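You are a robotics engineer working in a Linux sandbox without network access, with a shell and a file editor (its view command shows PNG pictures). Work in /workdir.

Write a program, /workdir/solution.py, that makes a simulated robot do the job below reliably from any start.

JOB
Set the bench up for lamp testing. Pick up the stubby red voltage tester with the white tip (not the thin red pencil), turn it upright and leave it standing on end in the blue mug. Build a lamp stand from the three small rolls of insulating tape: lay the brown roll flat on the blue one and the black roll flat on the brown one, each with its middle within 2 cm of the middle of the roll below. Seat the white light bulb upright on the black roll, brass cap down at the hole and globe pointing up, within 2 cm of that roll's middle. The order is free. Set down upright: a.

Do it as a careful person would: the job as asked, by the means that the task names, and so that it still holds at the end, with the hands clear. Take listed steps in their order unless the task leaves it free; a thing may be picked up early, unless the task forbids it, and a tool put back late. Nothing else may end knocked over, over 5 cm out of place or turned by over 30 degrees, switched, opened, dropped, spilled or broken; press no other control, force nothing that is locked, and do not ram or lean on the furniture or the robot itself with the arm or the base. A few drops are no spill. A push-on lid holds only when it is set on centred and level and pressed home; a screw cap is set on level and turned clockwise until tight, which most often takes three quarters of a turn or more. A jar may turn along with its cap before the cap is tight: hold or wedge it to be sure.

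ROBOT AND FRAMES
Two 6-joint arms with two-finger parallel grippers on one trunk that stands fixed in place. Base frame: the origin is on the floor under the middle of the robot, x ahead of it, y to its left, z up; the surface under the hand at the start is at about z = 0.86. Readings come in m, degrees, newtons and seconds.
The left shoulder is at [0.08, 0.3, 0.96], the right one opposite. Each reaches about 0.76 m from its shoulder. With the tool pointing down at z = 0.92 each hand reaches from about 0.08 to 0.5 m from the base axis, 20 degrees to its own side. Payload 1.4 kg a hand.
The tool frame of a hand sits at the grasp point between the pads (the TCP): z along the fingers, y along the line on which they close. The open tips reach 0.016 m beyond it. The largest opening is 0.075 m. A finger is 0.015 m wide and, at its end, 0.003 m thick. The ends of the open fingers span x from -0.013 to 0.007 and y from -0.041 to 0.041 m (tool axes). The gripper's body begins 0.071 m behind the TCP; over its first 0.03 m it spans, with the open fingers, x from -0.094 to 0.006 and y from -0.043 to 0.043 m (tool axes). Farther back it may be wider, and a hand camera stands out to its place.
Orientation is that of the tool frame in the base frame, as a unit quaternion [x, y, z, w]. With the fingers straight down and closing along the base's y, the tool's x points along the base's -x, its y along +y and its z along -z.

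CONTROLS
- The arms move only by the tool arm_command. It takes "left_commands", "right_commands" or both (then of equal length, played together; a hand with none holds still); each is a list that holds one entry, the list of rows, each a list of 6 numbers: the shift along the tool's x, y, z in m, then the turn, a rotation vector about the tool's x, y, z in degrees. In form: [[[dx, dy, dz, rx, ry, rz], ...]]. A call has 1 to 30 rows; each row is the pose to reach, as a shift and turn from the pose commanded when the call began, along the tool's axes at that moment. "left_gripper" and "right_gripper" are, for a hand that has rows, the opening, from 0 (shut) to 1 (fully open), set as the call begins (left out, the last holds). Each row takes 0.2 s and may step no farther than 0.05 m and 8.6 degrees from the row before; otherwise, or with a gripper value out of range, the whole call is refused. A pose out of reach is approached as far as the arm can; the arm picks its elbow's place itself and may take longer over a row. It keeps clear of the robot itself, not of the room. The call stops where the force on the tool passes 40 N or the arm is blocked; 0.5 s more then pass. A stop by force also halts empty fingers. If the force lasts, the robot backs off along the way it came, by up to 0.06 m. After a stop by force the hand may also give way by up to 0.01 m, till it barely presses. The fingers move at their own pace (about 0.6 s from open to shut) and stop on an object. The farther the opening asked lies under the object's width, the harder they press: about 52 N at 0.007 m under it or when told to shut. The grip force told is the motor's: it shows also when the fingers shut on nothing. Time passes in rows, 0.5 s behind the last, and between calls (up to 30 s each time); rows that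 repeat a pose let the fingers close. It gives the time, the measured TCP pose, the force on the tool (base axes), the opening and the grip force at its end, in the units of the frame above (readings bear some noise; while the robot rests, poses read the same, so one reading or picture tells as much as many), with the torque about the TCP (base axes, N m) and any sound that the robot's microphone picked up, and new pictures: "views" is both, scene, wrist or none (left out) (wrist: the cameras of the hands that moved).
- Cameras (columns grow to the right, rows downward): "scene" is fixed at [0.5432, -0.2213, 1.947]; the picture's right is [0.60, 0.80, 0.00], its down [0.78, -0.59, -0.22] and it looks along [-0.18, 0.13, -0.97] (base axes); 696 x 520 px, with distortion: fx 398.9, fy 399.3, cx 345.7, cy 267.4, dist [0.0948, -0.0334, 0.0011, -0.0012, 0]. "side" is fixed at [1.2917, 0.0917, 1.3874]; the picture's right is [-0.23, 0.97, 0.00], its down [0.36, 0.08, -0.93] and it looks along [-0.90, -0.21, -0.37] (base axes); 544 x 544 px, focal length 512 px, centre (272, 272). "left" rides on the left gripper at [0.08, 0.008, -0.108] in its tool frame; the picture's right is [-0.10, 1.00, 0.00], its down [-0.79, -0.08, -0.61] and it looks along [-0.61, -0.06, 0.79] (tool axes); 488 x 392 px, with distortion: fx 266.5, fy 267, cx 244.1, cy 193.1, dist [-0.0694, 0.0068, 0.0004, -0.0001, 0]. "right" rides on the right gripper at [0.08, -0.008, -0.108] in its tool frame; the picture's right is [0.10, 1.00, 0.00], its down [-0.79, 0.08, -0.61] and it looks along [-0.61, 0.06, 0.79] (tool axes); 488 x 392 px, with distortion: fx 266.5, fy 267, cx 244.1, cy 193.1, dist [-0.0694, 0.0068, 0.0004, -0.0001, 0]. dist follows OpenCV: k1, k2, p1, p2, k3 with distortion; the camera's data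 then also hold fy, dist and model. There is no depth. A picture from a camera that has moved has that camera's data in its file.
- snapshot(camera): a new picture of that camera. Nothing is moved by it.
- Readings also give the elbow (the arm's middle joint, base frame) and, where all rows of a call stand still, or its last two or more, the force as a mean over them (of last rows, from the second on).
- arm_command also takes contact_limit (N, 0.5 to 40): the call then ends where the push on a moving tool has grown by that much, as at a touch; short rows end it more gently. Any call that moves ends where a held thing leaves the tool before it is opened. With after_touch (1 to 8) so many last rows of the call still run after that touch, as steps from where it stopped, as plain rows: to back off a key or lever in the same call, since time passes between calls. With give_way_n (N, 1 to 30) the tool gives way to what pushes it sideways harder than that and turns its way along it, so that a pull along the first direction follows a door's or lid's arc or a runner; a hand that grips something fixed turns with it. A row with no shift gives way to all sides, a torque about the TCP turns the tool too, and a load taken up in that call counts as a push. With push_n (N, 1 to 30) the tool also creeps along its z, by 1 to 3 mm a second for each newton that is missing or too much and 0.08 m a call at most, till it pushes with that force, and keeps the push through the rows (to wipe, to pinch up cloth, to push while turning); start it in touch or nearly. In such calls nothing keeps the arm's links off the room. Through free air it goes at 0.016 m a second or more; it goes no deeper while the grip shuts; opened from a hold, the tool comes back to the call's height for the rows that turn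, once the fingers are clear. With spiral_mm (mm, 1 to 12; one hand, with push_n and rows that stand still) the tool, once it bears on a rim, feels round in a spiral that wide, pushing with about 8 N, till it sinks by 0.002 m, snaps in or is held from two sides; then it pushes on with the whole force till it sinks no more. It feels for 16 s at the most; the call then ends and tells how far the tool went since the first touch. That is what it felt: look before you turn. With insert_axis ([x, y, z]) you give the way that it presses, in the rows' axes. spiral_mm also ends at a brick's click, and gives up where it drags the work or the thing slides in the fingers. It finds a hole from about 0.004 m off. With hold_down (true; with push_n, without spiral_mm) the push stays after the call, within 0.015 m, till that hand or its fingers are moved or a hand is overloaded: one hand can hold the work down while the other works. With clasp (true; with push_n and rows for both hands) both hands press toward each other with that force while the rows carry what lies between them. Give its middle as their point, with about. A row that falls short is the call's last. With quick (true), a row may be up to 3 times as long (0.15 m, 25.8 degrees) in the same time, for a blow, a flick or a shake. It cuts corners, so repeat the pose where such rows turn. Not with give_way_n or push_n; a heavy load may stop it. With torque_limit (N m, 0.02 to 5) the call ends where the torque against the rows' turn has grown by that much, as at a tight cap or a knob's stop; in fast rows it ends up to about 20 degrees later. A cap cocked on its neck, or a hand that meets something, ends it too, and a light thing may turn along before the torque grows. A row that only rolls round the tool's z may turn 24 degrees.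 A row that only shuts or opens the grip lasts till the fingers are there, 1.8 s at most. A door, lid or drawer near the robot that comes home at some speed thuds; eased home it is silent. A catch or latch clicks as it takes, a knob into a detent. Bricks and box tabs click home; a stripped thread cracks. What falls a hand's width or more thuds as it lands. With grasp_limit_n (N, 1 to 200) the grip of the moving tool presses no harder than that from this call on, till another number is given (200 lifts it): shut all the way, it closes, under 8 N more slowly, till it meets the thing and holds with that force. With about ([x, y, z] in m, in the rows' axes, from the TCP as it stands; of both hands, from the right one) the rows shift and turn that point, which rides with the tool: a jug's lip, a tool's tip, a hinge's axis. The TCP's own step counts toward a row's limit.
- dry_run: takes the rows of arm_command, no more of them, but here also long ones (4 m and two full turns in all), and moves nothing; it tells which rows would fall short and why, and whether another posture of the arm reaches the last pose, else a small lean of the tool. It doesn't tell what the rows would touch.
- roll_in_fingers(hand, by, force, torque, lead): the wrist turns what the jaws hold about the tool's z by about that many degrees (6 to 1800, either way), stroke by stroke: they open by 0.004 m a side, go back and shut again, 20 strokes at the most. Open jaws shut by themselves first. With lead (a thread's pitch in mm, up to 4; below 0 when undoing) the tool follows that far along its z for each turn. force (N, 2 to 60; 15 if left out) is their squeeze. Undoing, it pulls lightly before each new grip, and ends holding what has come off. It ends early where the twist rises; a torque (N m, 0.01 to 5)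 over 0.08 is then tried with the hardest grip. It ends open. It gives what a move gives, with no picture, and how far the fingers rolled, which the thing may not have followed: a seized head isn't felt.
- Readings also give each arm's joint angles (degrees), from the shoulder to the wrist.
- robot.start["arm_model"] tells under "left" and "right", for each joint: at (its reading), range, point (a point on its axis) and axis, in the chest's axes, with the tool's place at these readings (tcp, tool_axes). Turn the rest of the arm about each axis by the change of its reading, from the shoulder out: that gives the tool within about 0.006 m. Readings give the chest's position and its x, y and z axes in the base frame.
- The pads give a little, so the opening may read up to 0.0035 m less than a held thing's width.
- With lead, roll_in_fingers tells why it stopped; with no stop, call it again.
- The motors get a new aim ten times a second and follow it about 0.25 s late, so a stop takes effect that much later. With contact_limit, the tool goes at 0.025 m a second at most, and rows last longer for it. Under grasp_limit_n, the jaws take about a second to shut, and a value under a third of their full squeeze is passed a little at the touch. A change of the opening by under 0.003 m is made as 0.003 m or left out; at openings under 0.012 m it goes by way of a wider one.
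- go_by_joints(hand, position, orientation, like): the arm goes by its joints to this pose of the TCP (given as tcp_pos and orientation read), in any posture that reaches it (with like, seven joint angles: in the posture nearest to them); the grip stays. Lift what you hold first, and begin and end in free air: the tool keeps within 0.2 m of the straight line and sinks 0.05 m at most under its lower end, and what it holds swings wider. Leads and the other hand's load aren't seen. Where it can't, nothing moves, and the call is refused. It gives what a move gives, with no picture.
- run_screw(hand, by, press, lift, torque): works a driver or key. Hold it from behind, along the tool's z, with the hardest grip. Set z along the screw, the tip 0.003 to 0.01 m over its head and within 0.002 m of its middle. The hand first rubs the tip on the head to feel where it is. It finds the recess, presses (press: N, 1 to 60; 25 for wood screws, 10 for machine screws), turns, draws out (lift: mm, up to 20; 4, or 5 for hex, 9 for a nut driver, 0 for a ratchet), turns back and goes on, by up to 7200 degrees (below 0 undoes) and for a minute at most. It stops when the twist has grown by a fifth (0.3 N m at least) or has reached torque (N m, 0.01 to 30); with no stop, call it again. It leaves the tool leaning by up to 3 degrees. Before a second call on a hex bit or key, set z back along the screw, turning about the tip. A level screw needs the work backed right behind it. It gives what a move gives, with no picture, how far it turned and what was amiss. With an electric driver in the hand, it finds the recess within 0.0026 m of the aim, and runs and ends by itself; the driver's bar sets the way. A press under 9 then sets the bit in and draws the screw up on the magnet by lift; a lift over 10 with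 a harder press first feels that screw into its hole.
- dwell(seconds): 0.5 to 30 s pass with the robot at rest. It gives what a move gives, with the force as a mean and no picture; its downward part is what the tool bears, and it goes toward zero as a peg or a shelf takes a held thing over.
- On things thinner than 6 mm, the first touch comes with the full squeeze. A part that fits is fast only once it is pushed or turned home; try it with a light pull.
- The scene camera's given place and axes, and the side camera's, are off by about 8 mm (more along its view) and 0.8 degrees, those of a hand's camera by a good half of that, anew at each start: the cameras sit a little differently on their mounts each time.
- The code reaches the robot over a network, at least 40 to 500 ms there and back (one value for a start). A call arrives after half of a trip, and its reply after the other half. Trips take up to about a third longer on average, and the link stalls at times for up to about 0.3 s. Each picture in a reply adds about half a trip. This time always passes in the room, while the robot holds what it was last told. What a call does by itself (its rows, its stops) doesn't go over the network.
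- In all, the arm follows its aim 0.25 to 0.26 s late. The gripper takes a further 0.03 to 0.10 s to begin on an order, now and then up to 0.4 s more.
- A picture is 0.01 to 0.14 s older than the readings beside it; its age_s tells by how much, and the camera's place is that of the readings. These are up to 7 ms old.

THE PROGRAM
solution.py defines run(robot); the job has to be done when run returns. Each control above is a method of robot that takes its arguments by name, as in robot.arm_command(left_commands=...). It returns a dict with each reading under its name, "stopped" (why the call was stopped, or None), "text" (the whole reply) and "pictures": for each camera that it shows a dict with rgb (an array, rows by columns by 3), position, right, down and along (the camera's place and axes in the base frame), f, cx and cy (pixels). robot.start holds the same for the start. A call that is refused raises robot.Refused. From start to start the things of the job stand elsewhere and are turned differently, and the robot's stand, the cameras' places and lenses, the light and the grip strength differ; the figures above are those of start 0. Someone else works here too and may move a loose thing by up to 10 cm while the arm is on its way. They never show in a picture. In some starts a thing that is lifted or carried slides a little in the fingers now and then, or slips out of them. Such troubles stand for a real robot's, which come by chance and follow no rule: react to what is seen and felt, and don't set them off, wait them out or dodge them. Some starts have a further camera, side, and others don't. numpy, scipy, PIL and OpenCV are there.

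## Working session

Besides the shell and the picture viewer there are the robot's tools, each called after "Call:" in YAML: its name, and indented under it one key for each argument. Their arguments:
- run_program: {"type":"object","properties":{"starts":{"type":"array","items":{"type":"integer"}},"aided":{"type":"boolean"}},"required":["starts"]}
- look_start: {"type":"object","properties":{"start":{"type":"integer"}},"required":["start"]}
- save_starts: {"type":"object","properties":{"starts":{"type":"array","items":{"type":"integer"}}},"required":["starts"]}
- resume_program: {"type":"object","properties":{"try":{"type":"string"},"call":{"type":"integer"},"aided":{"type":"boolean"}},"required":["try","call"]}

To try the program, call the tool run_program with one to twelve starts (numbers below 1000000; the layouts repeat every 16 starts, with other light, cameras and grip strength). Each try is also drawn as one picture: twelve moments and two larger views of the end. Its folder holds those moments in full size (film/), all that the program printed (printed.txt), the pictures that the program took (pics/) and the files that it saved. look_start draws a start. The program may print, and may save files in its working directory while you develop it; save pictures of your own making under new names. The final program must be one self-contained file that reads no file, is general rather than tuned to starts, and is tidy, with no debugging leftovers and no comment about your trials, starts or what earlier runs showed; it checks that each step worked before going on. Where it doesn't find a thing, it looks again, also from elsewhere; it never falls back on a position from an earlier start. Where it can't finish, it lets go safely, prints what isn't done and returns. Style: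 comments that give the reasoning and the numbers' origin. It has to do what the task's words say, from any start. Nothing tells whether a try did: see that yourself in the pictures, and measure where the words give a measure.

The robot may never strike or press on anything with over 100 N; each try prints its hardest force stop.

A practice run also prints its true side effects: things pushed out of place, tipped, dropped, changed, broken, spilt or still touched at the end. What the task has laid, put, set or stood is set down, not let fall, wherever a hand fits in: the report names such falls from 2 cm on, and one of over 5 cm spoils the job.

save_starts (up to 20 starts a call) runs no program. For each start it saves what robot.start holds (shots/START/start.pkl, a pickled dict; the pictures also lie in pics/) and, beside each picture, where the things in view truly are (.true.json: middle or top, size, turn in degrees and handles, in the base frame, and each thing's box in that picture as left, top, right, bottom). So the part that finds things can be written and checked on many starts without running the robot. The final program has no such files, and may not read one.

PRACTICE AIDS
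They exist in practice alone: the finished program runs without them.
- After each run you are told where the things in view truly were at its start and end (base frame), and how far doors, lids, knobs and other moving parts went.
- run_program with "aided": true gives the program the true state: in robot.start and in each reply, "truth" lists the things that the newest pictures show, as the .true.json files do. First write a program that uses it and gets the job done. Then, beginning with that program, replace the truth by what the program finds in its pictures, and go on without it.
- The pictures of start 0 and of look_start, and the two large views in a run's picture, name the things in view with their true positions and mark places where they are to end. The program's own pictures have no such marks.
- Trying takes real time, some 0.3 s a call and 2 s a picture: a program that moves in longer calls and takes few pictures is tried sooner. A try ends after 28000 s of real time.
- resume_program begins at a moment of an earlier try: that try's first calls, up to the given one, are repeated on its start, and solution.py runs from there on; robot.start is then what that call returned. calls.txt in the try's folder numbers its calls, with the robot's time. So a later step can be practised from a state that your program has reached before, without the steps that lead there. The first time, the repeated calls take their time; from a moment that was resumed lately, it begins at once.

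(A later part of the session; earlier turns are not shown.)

```bash
cd /workdir; cat dev/p5_plan.py; ls runs/021_start204 | head -50; ls runs/021_start204/pics | head -100
```

```text
# ----------------------------------------------------------------------------- planning

@dataclass
class Grip:
    """How a kind of thing is held: always across its axis, `height` above its foot."""
    height: float
    width: float
    opening: float
    force: float         # newtons
    entry: float         # from this far back the open fingers are clear of it
    lean: float          # the angle between fingers and axis that shows it best to the camera
    flat: bool = False   # whether the pads meet flat sides

    def creep(self, slew):
        """Jaws that come slewed to flat sides turn the thing square about the edge of a pad, and so
        end nearer to its tip: by half its width and a finger's thickness, times the slew's tangent."""
        return self.flat * (self.width / 2 + 0.003) * abs(math.tan(math.radians(slew)))


# A roll is taken low, with the tips just off its underside. The bulb is taken gently at its
# widest ring. The tester is taken far from its switch, and so near the tip that the fingers
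# stay above the mug's rim while its butt stands on the mug's floor.
ROLL_GRIP = Grip(0.0145, 2 * ROLL_R, OPEN, 25.0, 0.04, 25.0)
GRIPS = {"brown roll": ROLL_GRIP, "black roll": ROLL_GRIP, "blue roll": ROLL_GRIP,
         "bulb": Grip(BULB_WAIST - 0.002, 2 * BULB_R, OPEN, 15.0, 0.06, 30.0),
         "tester": Grip(0.104, TESTER_W - 0.002, 0.040, 45.0, 0.04, 80.0, flat=True)}
BASES = {"tester": "mug", "brown roll": "blue roll", "black roll": "brown roll", "bulb": "black roll"}
# A grip's style: the angle between the fingers and the thing's axis, and the side that the camera is on.
STYLES = [(lean, flip) for lean in range(0, 151, 5) for flip in (0, 180)]
SAFE_HEIGHT = TABLE + MUG_H + 0.02      # above the mug and the bulb, wherever they may have been put
SPINS = np.arange(0, 360, 5)            # the sides from which a hand may come at a thing
SPIN_AXES = np.array([about(2, spin) for spin in SPINS])


@dataclass
class Plan:
    cost: float
    name: str
    hand: Hand
    grasp: Pose          # the tool in the thing's frame
    stop: Pose = None    # where the thing is laid down first, if one grip cannot do the step


def nominal_grasp(name, style):
    """The tool in the thing's frame: fingers at `lean` to its axis, camera toward its foot or flipped."""
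    return Pose([0.0, 0.0, GRIPS[name].height], tool_axes(0, style[0], 0, style[1])) @ Pose(-PAD)


def entry_pose(name, tool, share=1.0):
    """Where the last straight move onto a thing begins. It comes in at a slant of at least 48
    degrees, so that a round thing which is a little off is funnelled in, not landed on."""
    slant = max(0.0, 48 - angle_between(tool.R[:, 2], -UP))
    return tool.shifted(-share * GRIPS[name].entry * tool.R @ about(1, -slant) @ UP)


def hover_height(name, stop):
    """How far over its goal a load is brought: 2 cm, and the tester 3 cm over the mug's rim."""
    return (MUG_H - MUG_FLOOR + 0.03 if name == "tester" and stop is None else 0.02) * UP


def opening_for(name, grasp):
    """Jaws that do not come square to the thing's axis need more room."""
    return min(OPEN, GRIPS[name].opening + 0.1 * abs(grasp.R[2, 1]))


def gaps_between(balls, others):
    """For each ball, the room to the nearest of the others."""
    return (cdist(balls[:, :3], others[:, :3]) - others[:, 3]).min(1) - balls[:, 3]


def is_in_sight(eye, points, balls):
    """For each point, whether the line to it from the eye passes all the balls."""
    lines, centres = points - eye, balls[:, :3] - eye
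    lengths = np.linalg.norm(lines, axis=1, keepdims=True)
    along = lines @ centres.T / lengths
    hit = ((centres ** 2).sum(1) - along ** 2 < balls[:, 3] ** 2) & (along > 0) & (along < lengths)
    return ~hit.any(1)


class Planner:
    """Chooses grips, viewpoints and ways that are within reach and clear of the things. The costs
    of grips are scaled so that each awkwardness (a joint near its stop, a ball of the hand that
    nearly touches, jaws 15 degrees off level) adds about 1; what cannot be done costs infinity."""

    def __init__(self, bench):
        self.bench = bench
        self.failed = []         # tool poses that a hand could not get to, for whatever reason

    def front(self):
        """The bench's edge runs close in front of the nearest things: nothing is carried beyond."""
        return min((pose.p[0] for pose in self.bench.things.values()), default=0.0)

    @staticmethod
    def gaps(hand, pose, obstacles, width=None):
        """For each ball of the hand, the room left to the things and to the bench."""
        balls = hand.balls(pose, width)
        below = balls[:, 2] - balls[:, 3] - TABLE
        below[:FINGER_BALLS] = 1.0
        return np.minimum(below, gaps_between(balls, obstacles))

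    def room(self, hand, pose, obstacles):
        """The least room that the hand and what it holds have."""
        room = self.gaps(hand, pose, obstacles).min()
        if hand.load:
            balls = placed(SHAPES[hand.load].balls, pose @ hand.hold)
            room = min(room, gaps_between(balls, obstacles).min(), (balls[:, 2] - balls[:, 3]).min() - TABLE)
        return room

    def strain(self, hand, poses, obstacles, width, least_slack):
        """A cost for working at these poses: nearness to the arm's limits, to things and to failed grips."""
        cost = sum(4 * ramp(np.linalg.norm(turn_vector(tool.R @ poses[0].R.T)), 0.6, 0.2)
                   for tool in self.failed if apart(tool.p, poses[0].p) < 0.025)
        for pose in poses:
            slack = hand.slack(pose)
            if slack < least_slack:
                return math.inf
            gaps = self.gaps(hand, pose, obstacles, width)
            if gaps.min() < 0.0:
                return math.inf
            cost += ramp(slack, 22, 2) ** 2 + (ramp(gaps, 0.03, 0.0) ** 3).sum()
        swing, roll = hand.arm.polar(poses[0])[4:]
        return cost + (swing / 50) ** 2 + (roll / 150) ** 2

    # ------------------------------------------------------------------ grips

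    def picks(self, hand, name, pose, styles, slews=(0,)):
        """The cheapest way to take the thing at this pose in each style: {style: (cost, grasp)}.
        The jaws may come slewed to a lying thing; they then turn it square as they shut."""
        shape, grip, obstacles = SHAPES[name], GRIPS[name], self.bench.balls(but=[name])
        floor, pivot = pose.apply(shape.corners())[:, 2].min(), pose.apply(grip.height * UP)
        best = {}
        for style, slew in itertools.product(styles, slews):
            nominal = nominal_grasp(name, style)
            slewed = Pose(pivot - grip.creep(slew) * pose.R[:, 2], about(2, slew)) @ Pose(-pivot) @ pose
            axes = pose.R @ SPIN_AXES @ nominal.R
            usable = (axes[:, 2, 2] < -0.3) & (abs(axes[:, 2, 1]) < 0.36)     # from above, jaws about level
            if is_upright(pose):
                usable &= SPINS % 10 == 0
            for spin in SPIN_AXES[usable]:
                tool = slewed @ Pose(np.zeros(3), spin) @ nominal
                opening = opening_for(name, pose.inverse() @ tool)
                lift = max(0.0, floor + 0.003 - tool.apply(np.vstack(finger_parts(opening)))[:, 2].min())
                tool = tool.shifted(lift * UP)       # the tips stay 3 mm above what the thing rests on
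                if lift < 0.010:
                    cost = (self.strain(hand, [tool, entry_pose(name, tool)], obstacles, opening, 6)
                            + (lift / 0.005) ** 2 + (tool.R[2, 1] / 0.25) ** 2 + (slew / 20) ** 2
                            + ((style[0] - grip.lean) / 50) ** 2)
                    if cost < best.get(style, [math.inf])[0]:
                        best[style] = (cost, pose.inverse() @ tool)
        return best

    def goals(self, name, stop=None):
        """The poses in which the thing may be set down, for a hand that comes along their x."""
        if stop is not None:
            spins = SPINS[::2] if is_upright(stop) else (0, 180)
            return [stop @ Pose(np.zeros(3), about(2, spin)) for spin in spins]
        base = self.bench.things[BASES[name]].p
        if name == "tester":
            # Its rounded butt gives it no sure stand, so it is leant away from the hand or toward
            # it, and then has only a centimetre to tip before it rests on the rim.
            foot = base + (MUG_FLOOR + 0.001) * UP
            return [Pose(foot + 0.002 * way * level(head), about(2, head) @ about(1, 7 * way))
                    for head in SPINS[::2] for way in (1, -1)]
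        return [Pose(base + ROLL_H * UP, axes) for axes in SPIN_AXES[::2]]

    def placing(self, hand, name, hold, stop=None, least_slack=6):
        """The cheapest way to set down a thing that is held like this: (cost, tool pose)."""
        grasp, obstacles = hold.inverse(), self.bench.balls(but=[name])
        grasp = Pose(np.zeros(3), about(2, 90 - heading(grasp.R[:, 1]))) @ grasp
        best = (math.inf, None)
        for tool in (goal @ grasp for goal in self.goals(name, stop)):
            cost = self.strain(hand, [tool, entry_pose(name, tool)], obstacles, GRIPS[name].opening, least_slack)
            if cost < best[0] and tool.R[2, 2] < 0.15:
                cost += ramp(hand.spare_reach(tool.shifted(hover_height(name, stop))), 0.03, -0.02)
                best = min(best, (cost, tool), key=lambda entry: entry[0])
        return best

    def is_crowded(self, name, plan):
        """Whether the bulb, which a light touch knocks over, comes within 15 mm of the hand in this
        plan, or stands near enough to be the reason why there is none."""
        things = self.bench.things
        if plan is None:
            return min(apart(things["bulb"].p, things[other].p) for other in (name, BASES[name])) < 0.15
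        tools = [things[name] @ plan.grasp, self.placing(plan.hand, name, plan.grasp.inverse(), plan.stop, 0)[1]]
        balls = np.vstack([plan.hand.balls(pose) for tool in tools if tool for pose in (tool, entry_pose(name, tool))])
        return gaps_between(balls, placed(SHAPES["bulb"].balls, things["bulb"])).min() < 0.015

    def stops(self, name, pose):
        """Bare places on the bench, within 30 cm and 5 cm clear of the other things, where the
        thing could be laid down."""
        shape, others = SHAPES[name], self.bench.balls(but=[name])
        centre, steps, own = middle(shape, pose), np.arange(-0.28, 0.281, 0.04), placed(shape.balls, pose)
        around, front = drum((0.04, TABLE), (0.015, TABLE))[::6], self.front() - 0.02
        for x, y in itertools.product(centre[0] + steps, centre[1] + steps):
            if apart((x, y), centre) > 0.3 or not front < x < 0.75:      # no hand lays it down farther out
                continue
            for stop in rest_poses(name, [(x, y)], TABLE, not is_upright(pose), (0,), 20):
                balls = placed(shape.balls, stop)
                if balls[:, 0].min() > front and (cdist(balls[:, :2], others[:, :2]) - others[:, 3]).min() > 0.05:
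                    margin = (balls[:, None, :3] * [1, 1, 0] + around).reshape(-1, 3)
                    margin = margin[(cdist(margin[:, :2], own[:, :2]) - own[:, 3]).min(1) > 0.012]
                    if self.bench.is_bare(margin):
                        yield stop

    def plan(self, name, hands, aside=False):
        """The best way for one of these hands to do the step with one grip, or else the first half
        of two grips, of which either hand may do the second. `aside` only puts the thing away."""
        pose = self.bench.things[name]
        holds = {style: nominal_grasp(name, style).inverse() for style in STYLES}
        slews = (0,) if is_upright(pose) else range(-45, 46, 15)
        starts = {(hand, style): pick for hand in hands
                  for style, pick in self.picks(hand, name, pose, STYLES, slews).items()}
        ends = {(hand, style): 0.0 if aside else self.placing(hand, name, holds[style])[0]
                for hand in self.bench.hands for style in STYLES}
        plans = [] if aside else [Plan(cost + ends[key], name, key[0], grasp) for key, (cost, grasp) in starts.items()]
        # Two grips cost at least 2 more than the best setting down, so they are worked out only if one is awkward.
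        if starts and min((plan.cost for plan in plans), default=math.inf) > min(ends.values()) + 4:
            easy_starts = sorted(starts, key=lambda key: starts[key][0])[:8]
            easy_ends = sorted((key for key in ends if key[1][0] % 20 == 0 and ends[key] < 5), key=ends.get)[:5]
            ranked = []
            for stop in self.stops(name, pose):
                seconds = [cost + ends[hand, style] for hand, style in easy_ends
                           for cost, _ in self.picks(hand, name, stop, [style]).values()]
                second = min(seconds, default=50 * stop.p[0])       # failing that, at least nearer
                if aside:          # out of the way of the hand's camera, which stands out 16 cm
                    second += 5 * ramp(min(apart(stop.p, other.p) for other in self.bench.things.values()
                                           if other is not pose), 0.2, 0.1)
                ranked.append((2 + second + 3 * apart(stop.p, pose.p), stop))     # a second grip is a risk too
            for rest, stop in sorted(ranked, key=lambda entry: entry[0]):
                for hand, style in easy_starts:
                    cost, grasp = starts[hand, style]
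                    if cost + rest < min((plan.cost for plan in plans), default=math.inf):
                        cost += rest + self.placing(hand, name, holds[style], stop)[0]
                        plans.append(Plan(cost, name, hand, grasp, stop))
        return min((plan for plan in plans if plan.cost < math.inf), key=lambda plan: plan.cost, default=None)

    # ------------------------------------------------------------------ viewpoints and ways

    def viewpoint(self, hand, near, names, margin=0.0, floor=TABLE):
        """A pose close to `near`, with the whole hand above `floor`, from which its camera has the
        named things in view, past the fingers, the load and the other things, even if they are
        `margin` off. A roll is best seen from above. The cost is in metres of detour."""
        bench = self.bench
        picture, obstacles, others = bench.view(hand), bench.balls(), bench.balls(but=names + bench.below(names[0]))
        corners = np.vstack([bench.things[name].apply(SHAPES[name].corners()[::7]) for name in names])
        corners = (corners[:, None] + drum((margin + 0.006, 0.0))[::9]).reshape(-1, 3)
        tops = [bench.things[name].p + ROLL_H * UP for name in names if name in ROLLS]
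        start, now, ranked = hand.arm.polar(near), hand.pose, []
        for back, side, up, dip in itertools.product(np.arange(0, 0.19, 0.03), np.arange(-0.12, 0.13, 0.04),
                                                     np.arange(-0.03, 0.16, 0.03), (0, 15, 30, -15)):
            pose = hand.arm.from_polar(start + [math.degrees(side / start[1]), -back, up, -dip, 0, 0])
            if hand.slack(pose) < 6 or self.lowest(hand, pose) < floor:
                continue
            eye = (pose @ hand.mount).p
            seen = picture.clear[picture.pixels(picture.project((now @ pose.inverse()).apply(corners)))]
            seen = (seen * is_in_sight(eye, corners, others)).mean()
            glancing = ramp(angle_between(unit(eye - tops[0]), UP), 60, 80) if tops else 0.0
            cost = math.hypot(back, side, up) + 0.0015 * abs(dip) + 0.5 * (1 - seen) + 0.1 * glancing
            if hand.load:      # should it slip out, it is to fall a short way, and onto the bench
                cost += up + 5 * max(0.0, self.front() + 0.03 - (pose @ hand.hold).p[0])
            ranked.append((cost, pose))
        for _, pose in sorted(ranked, key=lambda entry: entry[0]):
            if self.room(hand, pose, obstacles) > 0.02:
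                return pose
        raise Trouble(f"there is no clear view of the {names[0]}")

    @staticmethod
    def lowest(hand, pose):
        """The height of the lowest point of the hand and its load."""
        balls = placed(hand_balls(hand.width), pose)
        if hand.load:
            balls = np.vstack([balls, placed(SHAPES[hand.load].balls, pose @ hand.hold)])
        return (balls[:, 2] - balls[:, 3]).min()

    def way(self, hand, goal):
        """Waypoints to the goal: straight if that is clear, else up, across and down. A load stays
        as low as it can. An empty hand goes far only above the mug and the bulb, as they may
        have been moved since they were seen."""
        start, obstacles = hand.pose, self.bench.balls()
        far = not hand.load and apart(start.p, goal.p) > 0.2
        ends = [(pose.p, self.room(hand, pose, obstacles) - 0.002) for pose in (start, goal)]
        ranked = []
        for floor in np.arange(SAFE_HEIGHT if far else TABLE, TABLE + 0.24, 0.02):
            points = [hand.within_reach(pose.shifted(max(0.0, floor - self.lowest(hand, pose)) * UP))
                      for pose in (start, goal)] if floor > TABLE else []
            points = [start] + points + [goal]
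            path = [pose for a, b in zip(points, points[1:]) for pose in hand.arm.between(a, b, 0.015)]
            # 2.5 cm of room, but near its ends a way cannot have much more than they have.
            spare = min(self.room(hand, pose, obstacles)
                        - min(0.025, *(room + 0.3 * np.linalg.norm(pose.p - p) for p, room in ends)) for pose in path)
            if spare >= 0:
                return points[1:]
            ranked.append((spare - 0.02 * (floor - TABLE), points[1:]))
        spare, points = max(ranked, key=lambda entry: entry[0])
        if spare < -0.02:
            raise Trouble("there is no clear way")
        return points
calls.txt
dbg0.jpg
dbg1.jpg
dbg2.jpg
dbg3.jpg
film
film.png
log.txt
pics
printed.txt
shots.pkl
solution.py
000_left.json
000_left.png
000_right.json
000_right.png
000_scene.json
000_scene.png
000_side.json
000_side.png
003_right.json
003_right.png
006_left.json
006_left.png
007_scene.json
007_scene.png
010_scene.json
010_scene.png
011_left.json
011_left.png
015_left.json
015_left.png
017_left.json
017_left.png
021_left.json
021_left.png
023_left.json
023_left.png
033_scene.json
033_scene.png
036_scene.json
036_scene.png
037_left.json
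037_left.png
041_left.json
041_left.png
044_left.json
044_left.png
049_left.json
049_left.png
051_left.json
051_left.png
055_left.json
055_left.png
059_left.json
059_left.png
060_scene.json
060_scene.png
063_left.json
063_left.png
064_scene.json
064_scene.png
066_left.json
066_left.png
067_scene.json
067_scene.png
069_left.json
069_left.png
070_scene.json
070_scene.png
072_left.json
072_left.png
073_scene.json
073_scene.png
084_scene.json
084_scene.png
088_scene.json
088_scene.png
089_left.json
089_left.png
093_left.json
093_left.png
096_left.json
096_left.png
099_left.json
099_left.png
102_left.json
102_left.png
103_scene.json
103_scene.png
105_left.json
105_left.png
106_scene.json
106_scene.png
108_left.json
108_left.png
109_scene.json
109_scene.png
111_left.json
111_left.png
112_scene.json
112_scene.png
114_left.json
114_left.png
115_scene.json
115_scene.png
126_scene.json
126_scene.png
129_scene.json
129_scene.png
130_left.json
130_left.png
```

```bash
cd /workdir; python - <<'E'
from PIL import Image
a=[Image.open(f'runs/021_start204/pics/{n}.png').convert('RGB') for n in ('063_left','064_scene','059_left')]
W=sum(i.width for i in a); im=Image.new('RGB',(W,520))
x=0
for i in a: im.paste(i,(x,0)); x+=i.width
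im.save('v/a.png')
E
cat dev/p2_see.py
```

```text
# ----------------------------------------------------------------------------- the things

def drum(*rings):
    """Corners of a convex body of revolution about z, from its (radius, height) rings."""
    a = np.linspace(0, 2 * np.pi, 36, endpoint=False)
    return np.vstack([np.c_[r * np.cos(a), r * np.sin(a), np.full(a.size, z)] for r, z in rings])


def beam(rounding, *cuts):
    """Corners of a convex body along z with rounded edges, from its (half x, half y, z) cuts."""
    ball = unit(np.array([v for v in itertools.product((-1, 0, 1), repeat=3) if any(v)], float))
    inner = np.array([[sx * (x - rounding), sy * (y - rounding), z + end * rounding]
                      for (x, y, z), end in zip(cuts, (1, -1)) for sx in (-1, 1) for sy in (-1, 1)])
    return (inner[:, None] + rounding * ball).reshape(-1, 3)


def ring(radius, height, size, count=12):
    """Balls (x, y, z, radius) round the z axis."""
    return np.c_[drum((radius, height))[::36 // count], np.full(count, size)]


def along_axis(*heights):
    """Points on the z axis."""
    return np.array([[0.0, 0.0, z] for z in heights])


def on_top(radius, height, colour):
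    """Marks on a circle that faces up."""
    return drum((radius, height))[::3], UP, colour


def on_wall(radius, height, colour):
    """Marks on a circle that faces outward."""
    return drum((radius, height))[::2], drum((1.0, 0.0))[::2], colour


def from_the_side(points, colour):
    """Marks inside a long body, which its own ends hide from a camera that looks along it."""
    normals = drum((1.0, 0.0))[::6]
    return np.repeat(points, len(normals), 0), np.tile(normals, (len(points), 1)), colour


@dataclass
class Shape:
    """A kind of thing. Its frame has z along its axis and the origin in its foot."""
    colour: str
    height: float
    parts: list                 # convex bodies that make up its outline, with their colours
    marks: list = ()            # points inside the outline, the way they face (None: any) and their colour
    details: list = ()          # small bodies on it, with their colours
    core: np.ndarray = None     # a thin bright circle on it
    balls: np.ndarray = None    # rows of (x, y, z, radius) that fill it, for keeping clear of it
    lying: tuple = None         # on its side: height of the origin, degrees that its axis rises
    tilt_error: float = 1.5     # degrees to which a hand's camera tells how it leans

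    def corners(self):
        return np.vstack([corners for corners, _ in self.parts])


# All sizes down to the end of SHAPES come from fitting these same shapes to pictures of the things.
ROLL_R, ROLL_H = 0.0336, 0.019
MUG_R, MUG_H, MUG_FLOOR = 0.040, 0.095, 0.008
BULB_R, BULB_H, BULB_WAIST = 0.0292, 0.093, 0.067
TESTER_L, TESTER_BODY, TESTER_W, TESTER_H = 0.149, 0.119, 0.024, 0.020
SWITCH = beam(0.001, (0.0012, 0.0123, 0.031), (0.0012, 0.0123, 0.046)) @ about(2, 7) + [0.0155, 0.0, 0.0]
TESTER_BULK = np.array([0.003, 0.0, 0.025])       # between the middles of its butt and of its switch
HANDLE = np.array([[0.040 + 0.031 * math.cos(a), 0.0, 0.054 + 0.029 * math.sin(a)]
                   for a in np.radians(np.arange(-60, 61, 30))])      # along the mug's x


def roll_shape(colour):
    """A roll of tape. Its dark hole and the pale rim of its card core tell it from other round things."""
    marks = [on_top(0.026, ROLL_H, colour), on_top(0.008, ROLL_H, "hole"), on_wall(ROLL_R, ROLL_H / 2, colour)]
    return Shape(colour, ROLL_H, [(drum((ROLL_R, 0.0005), (ROLL_R, ROLL_H - 0.0005)), colour)], marks,
                 core=drum((0.0189, ROLL_H)), balls=ring(0.0245, ROLL_H / 2, ROLL_H / 2), tilt_error=0.5)


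SHAPES = {
    "blue roll": roll_shape("blue"),
    "brown roll": roll_shape("brown"),
    "black roll": roll_shape("black"),
    "mug": Shape(
        "glazed", MUG_H, [(drum((0.0376, 0.0027), (MUG_R, MUG_H)), "glazed")],
        marks=[on_top(0.018, MUG_H, "mouth"), on_wall(0.039, 0.06, "blue")],
        details=[(drum((0.0395, MUG_H + 0.001)), "mouth")],
        balls=np.vstack([ring(0.026, 0.02, 0.016, 9), ring(0.026, 0.055, 0.016, 9), ring(0.033, 0.087, 0.008, 18),
                         np.c_[HANDLE, np.full(len(HANDLE), 0.01)]])),
    "bulb": Shape(
        "white", BULB_H,
        [(drum((0.0215, 0.0), (0.0132, 0.016)), "brass"), (drum((0.0139, 0.016), (0.0168, 0.0257)), "white"),
         (drum((0.0168, 0.0257), (0.0273, 0.051), (BULB_R, BULB_WAIST), (0.0203, 0.0855), (0.0, BULB_H)), "white")],
        marks=[(drum((0.012, 0.05), (0.012, 0.065))[::6], None, "white")],
        balls=np.vstack([[0, 0, 0.064, BULB_R], [0, 0, 0.035, 0.02], ring(0.013, 0.008, 0.008, 6)]),
        lying=(0.0214, 6.6)),
    # Its width, white tip and black switch set the tester apart from the red pencil, and the mark
    # behind its butt from any longer red handle. Its x points to the side that has the switch.
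    "tester": Shape(
        "red", TESTER_L,
        [(beam(0.006, (TESTER_H / 2, TESTER_W / 2, 0.0), (TESTER_H / 2, TESTER_W / 2, TESTER_BODY)), "red"),
         (beam(0.0, (0.0065, 0.0079, TESTER_BODY), (0.0009, 0.0017, TESTER_L)), "tip"),
         (np.vstack([SWITCH, SWITCH - [0.004, 0.0, 0.0]]), "switch")],
        marks=[from_the_side(along_axis(0.008, 0.06, 0.068, 0.076, 0.112) + [0.008, 0.0, 0.0], "red"),
               from_the_side(along_axis(0.135, 0.141), "tip"),
               (along_axis(0.036, 0.0385, 0.041) + [0.0167, 0.0, 0.0], np.array([1.0, 0.0, 0.0]), "switch"),
               (along_axis(-0.012, -0.02) + [0.01, 0.0, 0.0], np.array([0.6, 0.0, 0.8]), "not red")],
        details=[(drum((0.0029, 0.0104)) @ about(1, -90) + [0.0, 0.0, 0.0863], "black"),
                 (drum((0.0050, 0.0104)) @ about(1, -90) + [0.0, 0.0, 0.1033], "black"), (SWITCH, "black")],
        balls=np.c_[along_axis(*np.linspace(0.011, 0.137, 9)), np.full(9, 0.011)],
        lying=(TESTER_H / 2, 0.0)),
}


def standing(x, y, z=TABLE):
    return Pose([x, y, z])


def lying(shape, x, y, head, spin=0):
    """A thing on its side with its middle over (x, y), its axis toward `head`, and its x upward
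    or turned from there by `spin`."""
    height, rise = shape.lying
    R = about(2, head + 180) @ about(1, rise - 90)
    foot = np.array([x, y, 0.0]) - R[:, 2] * shape.height / 2
    return Pose([foot[0], foot[1], TABLE + height], R @ about(2, spin))


def middle(shape, pose):
    return pose.apply([0.0, 0.0, shape.height / 2])


def finger_parts(width):
    """The two fingers in the tool frame, each as a tip and a root, as the hand's camera shows
    them: wedges with a flat pad side that widen toward the gripper's body."""
    joint = [[-0.0265, 0, -0.01], [0.005, 0, -0.01], [0.005, 0.0072, -0.01]]
    tip = [[0.0045, 0, 0.016], [-0.0065, 0, 0.016], [-0.009, 0, 0.014], [0.0045, 0.0022, 0.016]] + joint
    root = [[-0.066, 0, -0.066], [0.006, 0, -0.066], [0.006, 0.031, -0.066]] + joint
    return [(np.array(part) + [0, width / 2, 0]) * [1, side, 1] for part in (tip, root) for side in (-1, 1)]


# The gripper's body as described, and as wide as the rails on which the open fingers run.
GRIPPER_BODY = np.array([[x, y, z] for x in (-0.094, 0.008) for y in (-0.07, 0.07) for z in (-0.1, -0.062)])


# ----------------------------------------------------------------------------- pictures

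def ramp(x, zero, one):
    """A soft threshold: 0 up to `zero`, 1 from `one` on, in either direction."""
    return np.clip((x - zero) / (one - zero), 0.0, 1.0)


def sample(image, uv):
    """Bilinear samples at pixel positions uv (rows, columns, 2)."""
    return cv2.remap(image, uv.astype(np.float32), None, cv2.INTER_LINEAR, borderMode=cv2.BORDER_REPLICATE)


class Picture:
    """One camera picture, with the camera's pose and maps of how well each pixel fits a colour.
    `wood` is the bench's colour in case too little of it shows. `shade` is how much darker (as a
    log ratio) the tester's white tip may be, since a hand that is close casts its shadow on it."""

    def __init__(self, data, pose=None, wood=None, shade=0.0):
        self.data = data
        self.pose = pose or Pose(data["position"], np.array([data["right"], data["down"], data["along"]]).T)
        self.f = np.array([data["f"], data.get("fy", data["f"])])
        self.centre = np.array([data["cx"], data["cy"]])
        self.dist = np.array(data.get("dist", np.zeros(5)), float)
        self.rgb = cv2.GaussianBlur(np.asarray(data["rgb"], np.float32), (0, 0), 0.6)
        self.clear = np.zeros(self.rgb.shape[:2], np.float32)     # 0 where something blocks the view
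        self.clear[1:-1, 1:-1] = 1
        self.wood, self.shade = self.bench_colour(wood), shade
        self.colours = self.colour_maps()

    def project(self, points):
        """Pixel positions of points, by OpenCV's lens model."""
        c = (np.asarray(points) - self.pose.p) @ self.pose.R
        x, y = (c[..., i] / np.maximum(c[..., 2], 0.01) for i in (0, 1))
        k1, k2, p1, p2, k3 = self.dist
        r2 = np.minimum(x * x + y * y, 1.8)       # the polynomial holds only inside the picture
        radial = 1 + r2 * (k1 + r2 * (k2 + r2 * k3))
        return self.centre + self.f * np.stack([x * radial + 2 * p1 * x * y + p2 * (r2 + 2 * x * x),
                                                y * radial + p1 * (r2 + 2 * y * y) + 2 * p2 * x * y], -1)

    def depth(self, point):
        return (point - self.pose.p) @ self.pose.R[:, 2]

    def pixels_per_metre(self, point):
        return self.f[0] / max(self.depth(point), 0.03)

    def pixels(self, uv):
        """Index of the nearest pixels. What lies outside falls on the border, which is never clear."""
        height, width = self.clear.shape
        return (np.clip(np.rint(uv[..., 1]), 0, height - 1).astype(int),
                np.clip(np.rint(uv[..., 0]), 0, width - 1).astype(int))

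    def block(self, corners):
        """Marks what a convex body covers."""
        corners = corners[self.depth(corners) > 0]
        if len(corners):
            hull = cv2.convexHull(np.rint(np.clip(self.project(corners), -2000, 2000)).astype(np.int32))
            cv2.fillConvexPoly(self.clear, hull, 0.0)
            cv2.polylines(self.clear, [hull], True, 0.0, 5)

    def bench_colour(self, fallback):
        """The bench's wood is the reference that takes out each camera's brightness and cast: the
        median of the yellowish, unclipped pixels on the front part of the bench, which is mostly bare."""
        x, y = np.meshgrid(np.arange(0.46, 0.8, 0.005), np.arange(-0.5, 0.5, 0.005))
        points = np.c_[x.ravel(), y.ravel(), np.full(x.size, TABLE)]
        at = self.pixels(self.project(points[self.depth(points) > 0.05]))
        rgb = self.rgb[at][self.clear[at] > 0]
        r, g, b = rgb.T + 1
        rgb = rgb[(r > 0.95 * g) & (r < 1.5 * g) & (b < 0.85 * g) & (b > 0.45 * g) & (g > 70) & (r < 245)]
        if len(rgb) > 200:
            return np.median(rgb, axis=0)
        return fallback if fallback is not None else np.array([180.0, 152.0, 105.0])     # in neutral light

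    def colour_maps(self):
        """Log ratios against the wood, which shading leaves alone. `warm` is about 0.18 on the
        brown roll and 0.65 on the tester; `cool` is 0.35 on anything grey, 1.2 on the blue things
        and -0.75 on brass; `light` is about -0.75 on the brown roll and -1.05 on the black one.
        Each threshold lies about halfway between the colours that it has to part."""
        r, g, b = np.moveaxis(np.log((self.rgb + 0.04 * self.wood) / (1.04 * self.wood)), -1, 0)
        warm, cool, light = r - g, b - r, (r + g + b) / 3
        blue, red = ramp(cool, 0.6, 0.85), ramp(warm, 0.3, 0.45)
        glazed, tinged = ramp(cool, 0.1, 0.24), ramp(warm, 0.04, 0.11)
        wood = (1 - glazed) * ramp(warm, 0.2, 0.1) * ramp(light, -0.85, -0.55)
        maps = {"blue": blue, "red": red, "glazed": glazed, "wood": wood, "mouth": (1 - blue) * (1 - wood),
                "white": glazed * (1 - blue) * ramp(light, -0.3, -0.05),
                "tip": glazed * (1 - blue) * ramp(light + self.shade, -0.3, -0.05),
                "switch": (1 - red) * ramp(light, -0.2, -0.45), "not red": 1 - red,
                "brown": tinged * (1 - red) * ramp(light, -0.2, -0.45),
                "black": (1 - tinged) * (1 - blue) * ramp(light, -0.5, -0.8),
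                "brass": ramp(b - g, -0.15, -0.4), "hole": ramp(light, -0.4, -0.7) * ramp(cool, 0.2, 0.05),
                "finger": ramp(light, -0.2, -0.55)}
        return {name: m.astype(np.float32) for name, m in maps.items()}


def outline(picture, parts, pose, spacing):
    """Points on the outline of a union of convex parts: per part, its colour, their places
    in space, their pixels and their outward normals in the picture."""
    hulls = []
    for corners, _ in parts:
        points = pose.apply(corners)
        uv = picture.project(points)
        order = cv2.convexHull(uv.astype(np.float32), returnPoints=False).ravel()
        side = np.roll(uv[order], -1, 0) - uv[order]
        length = np.linalg.norm(side, axis=1) + 1e-9
        hulls.append((points[order], uv[order], np.c_[side[:, 1], -side[:, 0]] / length[:, None], length))
    found = []
    for i, (corners, _, normals, length) in enumerate(hulls):
        ends = np.cumsum(length)
        count = int(np.clip(ends[-1] / spacing, 10, 150))
        at = (np.arange(count) + 0.5) * ends[-1] / count
        k = np.searchsorted(ends, at)
        share = (1 - (ends[k] - at) / length[k])[:, None]
        points = corners[k] * (1 - share) + corners[(k + 1) % len(corners)] * share
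        uv, keep = picture.project(points), np.ones(count, bool)
        for j, (_, other_uv, other_normals, _) in enumerate(hulls):
            if j != i:
                beyond = ((uv + normals[k])[:, None] - other_uv) * other_normals
                keep &= beyond.sum(-1).max(1) > 0
        if keep.any():
            found.append((parts[i][1], points[keep], uv[keep], normals[k][keep]))
    return found


def loop_normals(uv):
    """Outward normals of a closed loop of pixels."""
    tangent = np.roll(uv, -1, 0) - np.roll(uv, 1, 0)
    normals = unit(np.c_[tangent[:, 1], -tangent[:, 0]] + 1e-9)
    return normals * np.sign(((uv - uv.mean(0)) * normals).sum())


def is_glancing(picture, shape, pose):
    """Seen from under 13 degrees, a roll's glossy top mirrors the room and shows no colour."""
    return shape.core is not None and abs(unit(pose.inverse().apply(picture.pose.p) - ROLL_H * UP)[2]) < 0.22


def colour_outline(picture, shape, pose, spacing):
    """Where a thing's colours end: at its outline, or at the foot and sides of a glancing roll."""
    if not is_glancing(picture, shape, pose):
        return outline(picture, shape.parts, pose, spacing)
    eye = pose.inverse().apply(picture.pose.p)
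    half = math.degrees(math.acos(ROLL_R / max(math.hypot(*eye[:2]), 0.04)))
    arc = np.array([ROLL_R * level(heading(eye) + a) for a in np.linspace(-half, half, 20)])
    side = along_axis(*np.linspace(0.0005, ROLL_H - 0.0005, 8))
    points = pose.apply(np.vstack([arc[0] + side[:0:-1], arc + side[0], arc[-1] + side[1:]]))
    uv = picture.project(points)
    return [(shape.colour, points[1:-1], uv[1:-1], loop_normals(uv)[1:-1])]


def match(picture, shape, pose, in_view, shifts=np.zeros((1, 2))):
    """How well the shape, moved by each pixel shift, fits the picture: 1 is perfect. Its colours
    have to be just inside the outline and on the marks, and not just outside, where wood is best.
    It scores less if under the share `in_view` of its outline can be seen. "Just" is 3.5 mm,
    a little more than the search's grid."""
    scale = picture.pixels_per_metre(middle(shape, pose))
    gap, blue, wood = max(1.5, 0.0035 * scale), picture.colours["blue"], picture.colours["wood"]
    total, seen_total, count = 0.0, 0.0, 1e-6
    for colour, _, uv, normals in colour_outline(picture, shape, pose, 0.005 * scale):
        inner, outer = (picture.pixels((uv + side * gap * normals)[None] + shifts[:, None]) for side in (-1, 1))
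        own, seen = picture.colours[colour], picture.clear[inner] * picture.clear[outer]
        ends = np.maximum(1 - own[outer], blue[inner] - blue[outer])      # the mug's blue against a white wall
        edge = own[inner] * (0.6 * ends + 0.4 * wood[outer])
        total, seen_total, count = total + (seen * edge).sum(1), seen_total + seen.sum(1), count + len(uv)
    score = total / (0.85 * seen_total + 0.15 * count) * ramp(seen_total / count, in_view / 3, in_view)
    eye = pose.inverse().apply(picture.pose.p)
    for points, normals, colour in shape.marks:
        if normals is not None:
            points = points[(unit(eye - points) * normals).sum(1) > 0.45]     # not at a glancing angle
        if len(points):
            at = picture.pixels(picture.project(pose.apply(points))[None] + shifts[:, None])
            seen = picture.clear[at]
            share = ((seen * picture.colours[colour][at]).sum(1) + 0.3) / (seen.sum(1) + 0.4)     # 3/4 if hidden
            score = score * (0.3 + 0.7 * share)
    return score


def peak(profiles, weights):
    """Sub-sample place and height of the best weighted local maximum in each row."""
    left, mid, right = profiles[:, :-2], profiles[:, 1:-1], profiles[:, 2:]
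    value = mid * weights[:, 1:-1] * (mid >= left) * (mid >= right)
    k = value.argmax(1)
    a, b, c = (m[np.arange(len(k)), k] for m in (left, mid, right))
    return k + 1 + np.clip(0.5 * (a - c) / np.minimum(a - 2 * b + c, -1e-6), -0.5, 0.5), value.max(1)


def find_edges(picture, shape, pose, reach):
    """Searches `reach` pixels across the outline and the core's circle for the true edges.
    Returns the model's points, normals, the edges' pixels and a weight for each."""
    steps = np.arange(-reach - 2.0, reach + 2.1, 0.5)
    near = np.exp(-0.5 * (steps / (reach + 0.5)) ** 2)
    rows = []
    lines = colour_outline(picture, shape, pose, 2.5) + outline(picture, shape.details, pose, 2.5)
    if shape.core is not None and not is_glancing(picture, shape, pose):
        points = pose.apply(shape.core)
        lines.append((None, points, picture.project(points), loop_normals(picture.project(points))))
    for colour, points, uv, normals in lines:
        across = uv[:, None] + steps[None, :, None] * normals[:, None]
        rgb = 0.7 * (sample(picture.rgb, across) / picture.wood) ** 1.5     # nearly linear light: unbiased edges
        if colour is None:
            red = rgb[..., 0]
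            strength = red - 0.5 * (np.roll(red, 3, 1) + np.roll(red, -3, 1))
            likely = ramp(red - np.maximum(np.roll(red, 4, 1), np.roll(red, -4, 1)), -0.02, 0.04)
        else:
            strength = np.linalg.norm(np.roll(rgb, 1, 1) - np.roll(rgb, -1, 1), axis=-1)
            inside = sample(picture.colours[colour], across)
            before, after = np.roll(inside, 4, 1), np.roll(inside, -4, 1)
            likely = before * (1.1 - after)
        likely[:, :4] = likely[:, -4:] = 0
        at, value = peak(strength, likely * near)
        edge = uv + (steps[0] + 0.5 * at)[:, None] * normals
        seen = picture.clear[picture.pixels(edge + 2 * normals)] * picture.clear[picture.pixels(edge - 2 * normals)]
        rows.append((points, normals, edge, seen * ramp(value, 0.01, 0.06)))
    return [np.concatenate(column) for column in zip(*rows)]


def refine(picture, shape, pose, slack):
    """Fits the pose to the picture's edges by robust least squares. `slack` gives how far it
    may stray: metres along the base's x, y, z and degrees about the shape's own x, y, z."""
    slack = np.r_[slack[:3], np.radians(slack[3:])]
    first, total = pose, np.zeros(6)
    reach = max(2.5, 0.007 * picture.pixels_per_metre(middle(shape, pose)))
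    for share in (1.0, 0.7, 0.45, 0.3, 0.2, 0.1):       # edges are sought within 7 mm, then ever closer
        width = max(2.0, reach * share)
        points, normals, edges, weight = find_edges(picture, shape, pose, math.ceil(width))
        pivot, uv = middle(shape, pose), picture.project(points)
        slope = np.stack([((picture.project(points + 1e-5 * e) - uv) * normals).sum(1) / 1e-5 for e in np.eye(3)], 1)
        jacobian = np.c_[slope, np.cross(points - pivot, slope) @ first.R]
        miss, step = ((edges - uv) * normals).sum(1), np.zeros(6)
        for cut in (1.5, 0.8, 0.5, 0.4):
            # Neighbouring edge points err alike, so all of them count as about 25 of 0.5 px.
            w = weight * np.clip(1 - ((miss - jacobian @ step) / max(1.2, cut * width)) ** 2, 0, 1) ** 2
            w = w * min(1.0, 25 / max(weight.sum(), 1)) / 0.5 ** 2
            step = np.linalg.solve(jacobian.T @ (w[:, None] * jacobian) + np.diag(slack ** -2.0),
                                   jacobian.T @ (w * miss) - total / slack ** 2)
        total += step
        rotation = turn(first.R @ step[3:])
        pose = Pose(pivot + step[:3] + rotation @ (pose.p - pivot), rotation @ pose.R)
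    return pose


def search(picture, shape, guesses, span, slack, expected=None, in_view=0.3):
    """Slides each guessed pose `span` metres either way across the picture, then fits the most
    promising few. Of fits that score alike it prefers the one nearest to the `expected` pose.
    Returns the best (pose, score), or (None, 0)."""
    def merit(entry):
        pose, score = entry
        if expected is None:
            return score
        away = np.linalg.norm(middle(shape, pose) - middle(shape, expected)) / span
        return score * (1 - 0.2 * min(1.0, away + angle_between(pose.R[:, 2], expected.R[:, 2]) / 15))

    present = cv2.integral(picture.colours[shape.colour] * picture.clear)
    height, width = picture.clear.shape
    grid = np.arange(-span, span + 1e-6, 0.003)
    shifts = np.stack(np.meshgrid(grid, grid), -1).reshape(-1, 2)
    corners, ranked = shape.corners(), []
    for pose in guesses:
        centre = middle(shape, pose)
        if picture.depth(centre) < 0.06:
            continue
        scale, uv = picture.pixels_per_metre(centre), picture.project(pose.apply(corners))
        box = [uv.min(0) - span * scale, uv.max(0) + span * scale]
        (x0, y0), (x1, y1) = np.clip(box, 0, [width, height]).astype(int)
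        if present[y1, x1] - present[y0, x1] - present[y1, x0] + present[y0, x0] < (0.015 * scale) ** 2:
            continue        # not even a patch of 15 mm has its colour
        scores = match(picture, shape, pose, in_view, shifts * scale)
        best = scores.argmax()
        ranked.append((pose.shifted(picture.pose.R[:, :2] @ shifts[best]), scores[best]))
    fits = [refine(picture, shape, pose, slack) for pose, score in sorted(ranked, key=merit)[-3:] if score > 0.15]
    return max(((pose, match(picture, shape, pose, in_view)[0]) for pose in fits), key=merit, default=(None, 0.0))


# ----------------------------------------------------------------------------- the hands' cameras

def nominal_mount(name):
    """The camera in its hand's tool frame, as described; the left is the right's mirror image."""
    side = 1.0 if name == "right" else -1.0
    along = unit(np.array([-0.6088, 0.0594 * side, 0.7911]))
    right = np.array([0.0975 * side, 0.9952, 0.0])
    right = unit(right - along * (right @ along))
    return Pose([0.08, -0.008 * side, -0.108], np.array([right, np.cross(along, right), along]).T)


def measure_mount(name, pictures, width):
    """The camera sits several millimetres off its described place, more than a roll leaves
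    between the open fingers. Its true place follows from where it sees the fingertips.
    The pixelwise maximum of several pictures gives the dark fingers a bright background."""
    mount = nominal_mount(name)
    rgb = np.max([p["rgb"] for p in pictures], axis=0)
    picture = Picture({**pictures[0], "rgb": rgb}, mount)
    picture.wood = np.percentile(rgb[120:200, 140:350].reshape(-1, 3), 60, axis=0)      # just beyond the tips
    picture.colours = picture.colour_maps()
    parts = finger_parts(width)
    tips = Shape("finger", 0.0, [(part, "finger") for part in parts[:2]])
    picture.clear[int(picture.project([-0.02, 0.0, 0.0])[1]):] = 0       # lower down the tips join their roots
    guesses = [Pose(d * mount.R[:, 2]) for d in np.arange(-0.02, 0.021, 0.005)]
    pose, score = search(picture, tips, guesses, 0.015, [0.02, 0.02, 0.02, 0.01, 0.01, 0.3])
    return (pose.inverse() @ mount, score) if pose else (mount, 0.0)
```

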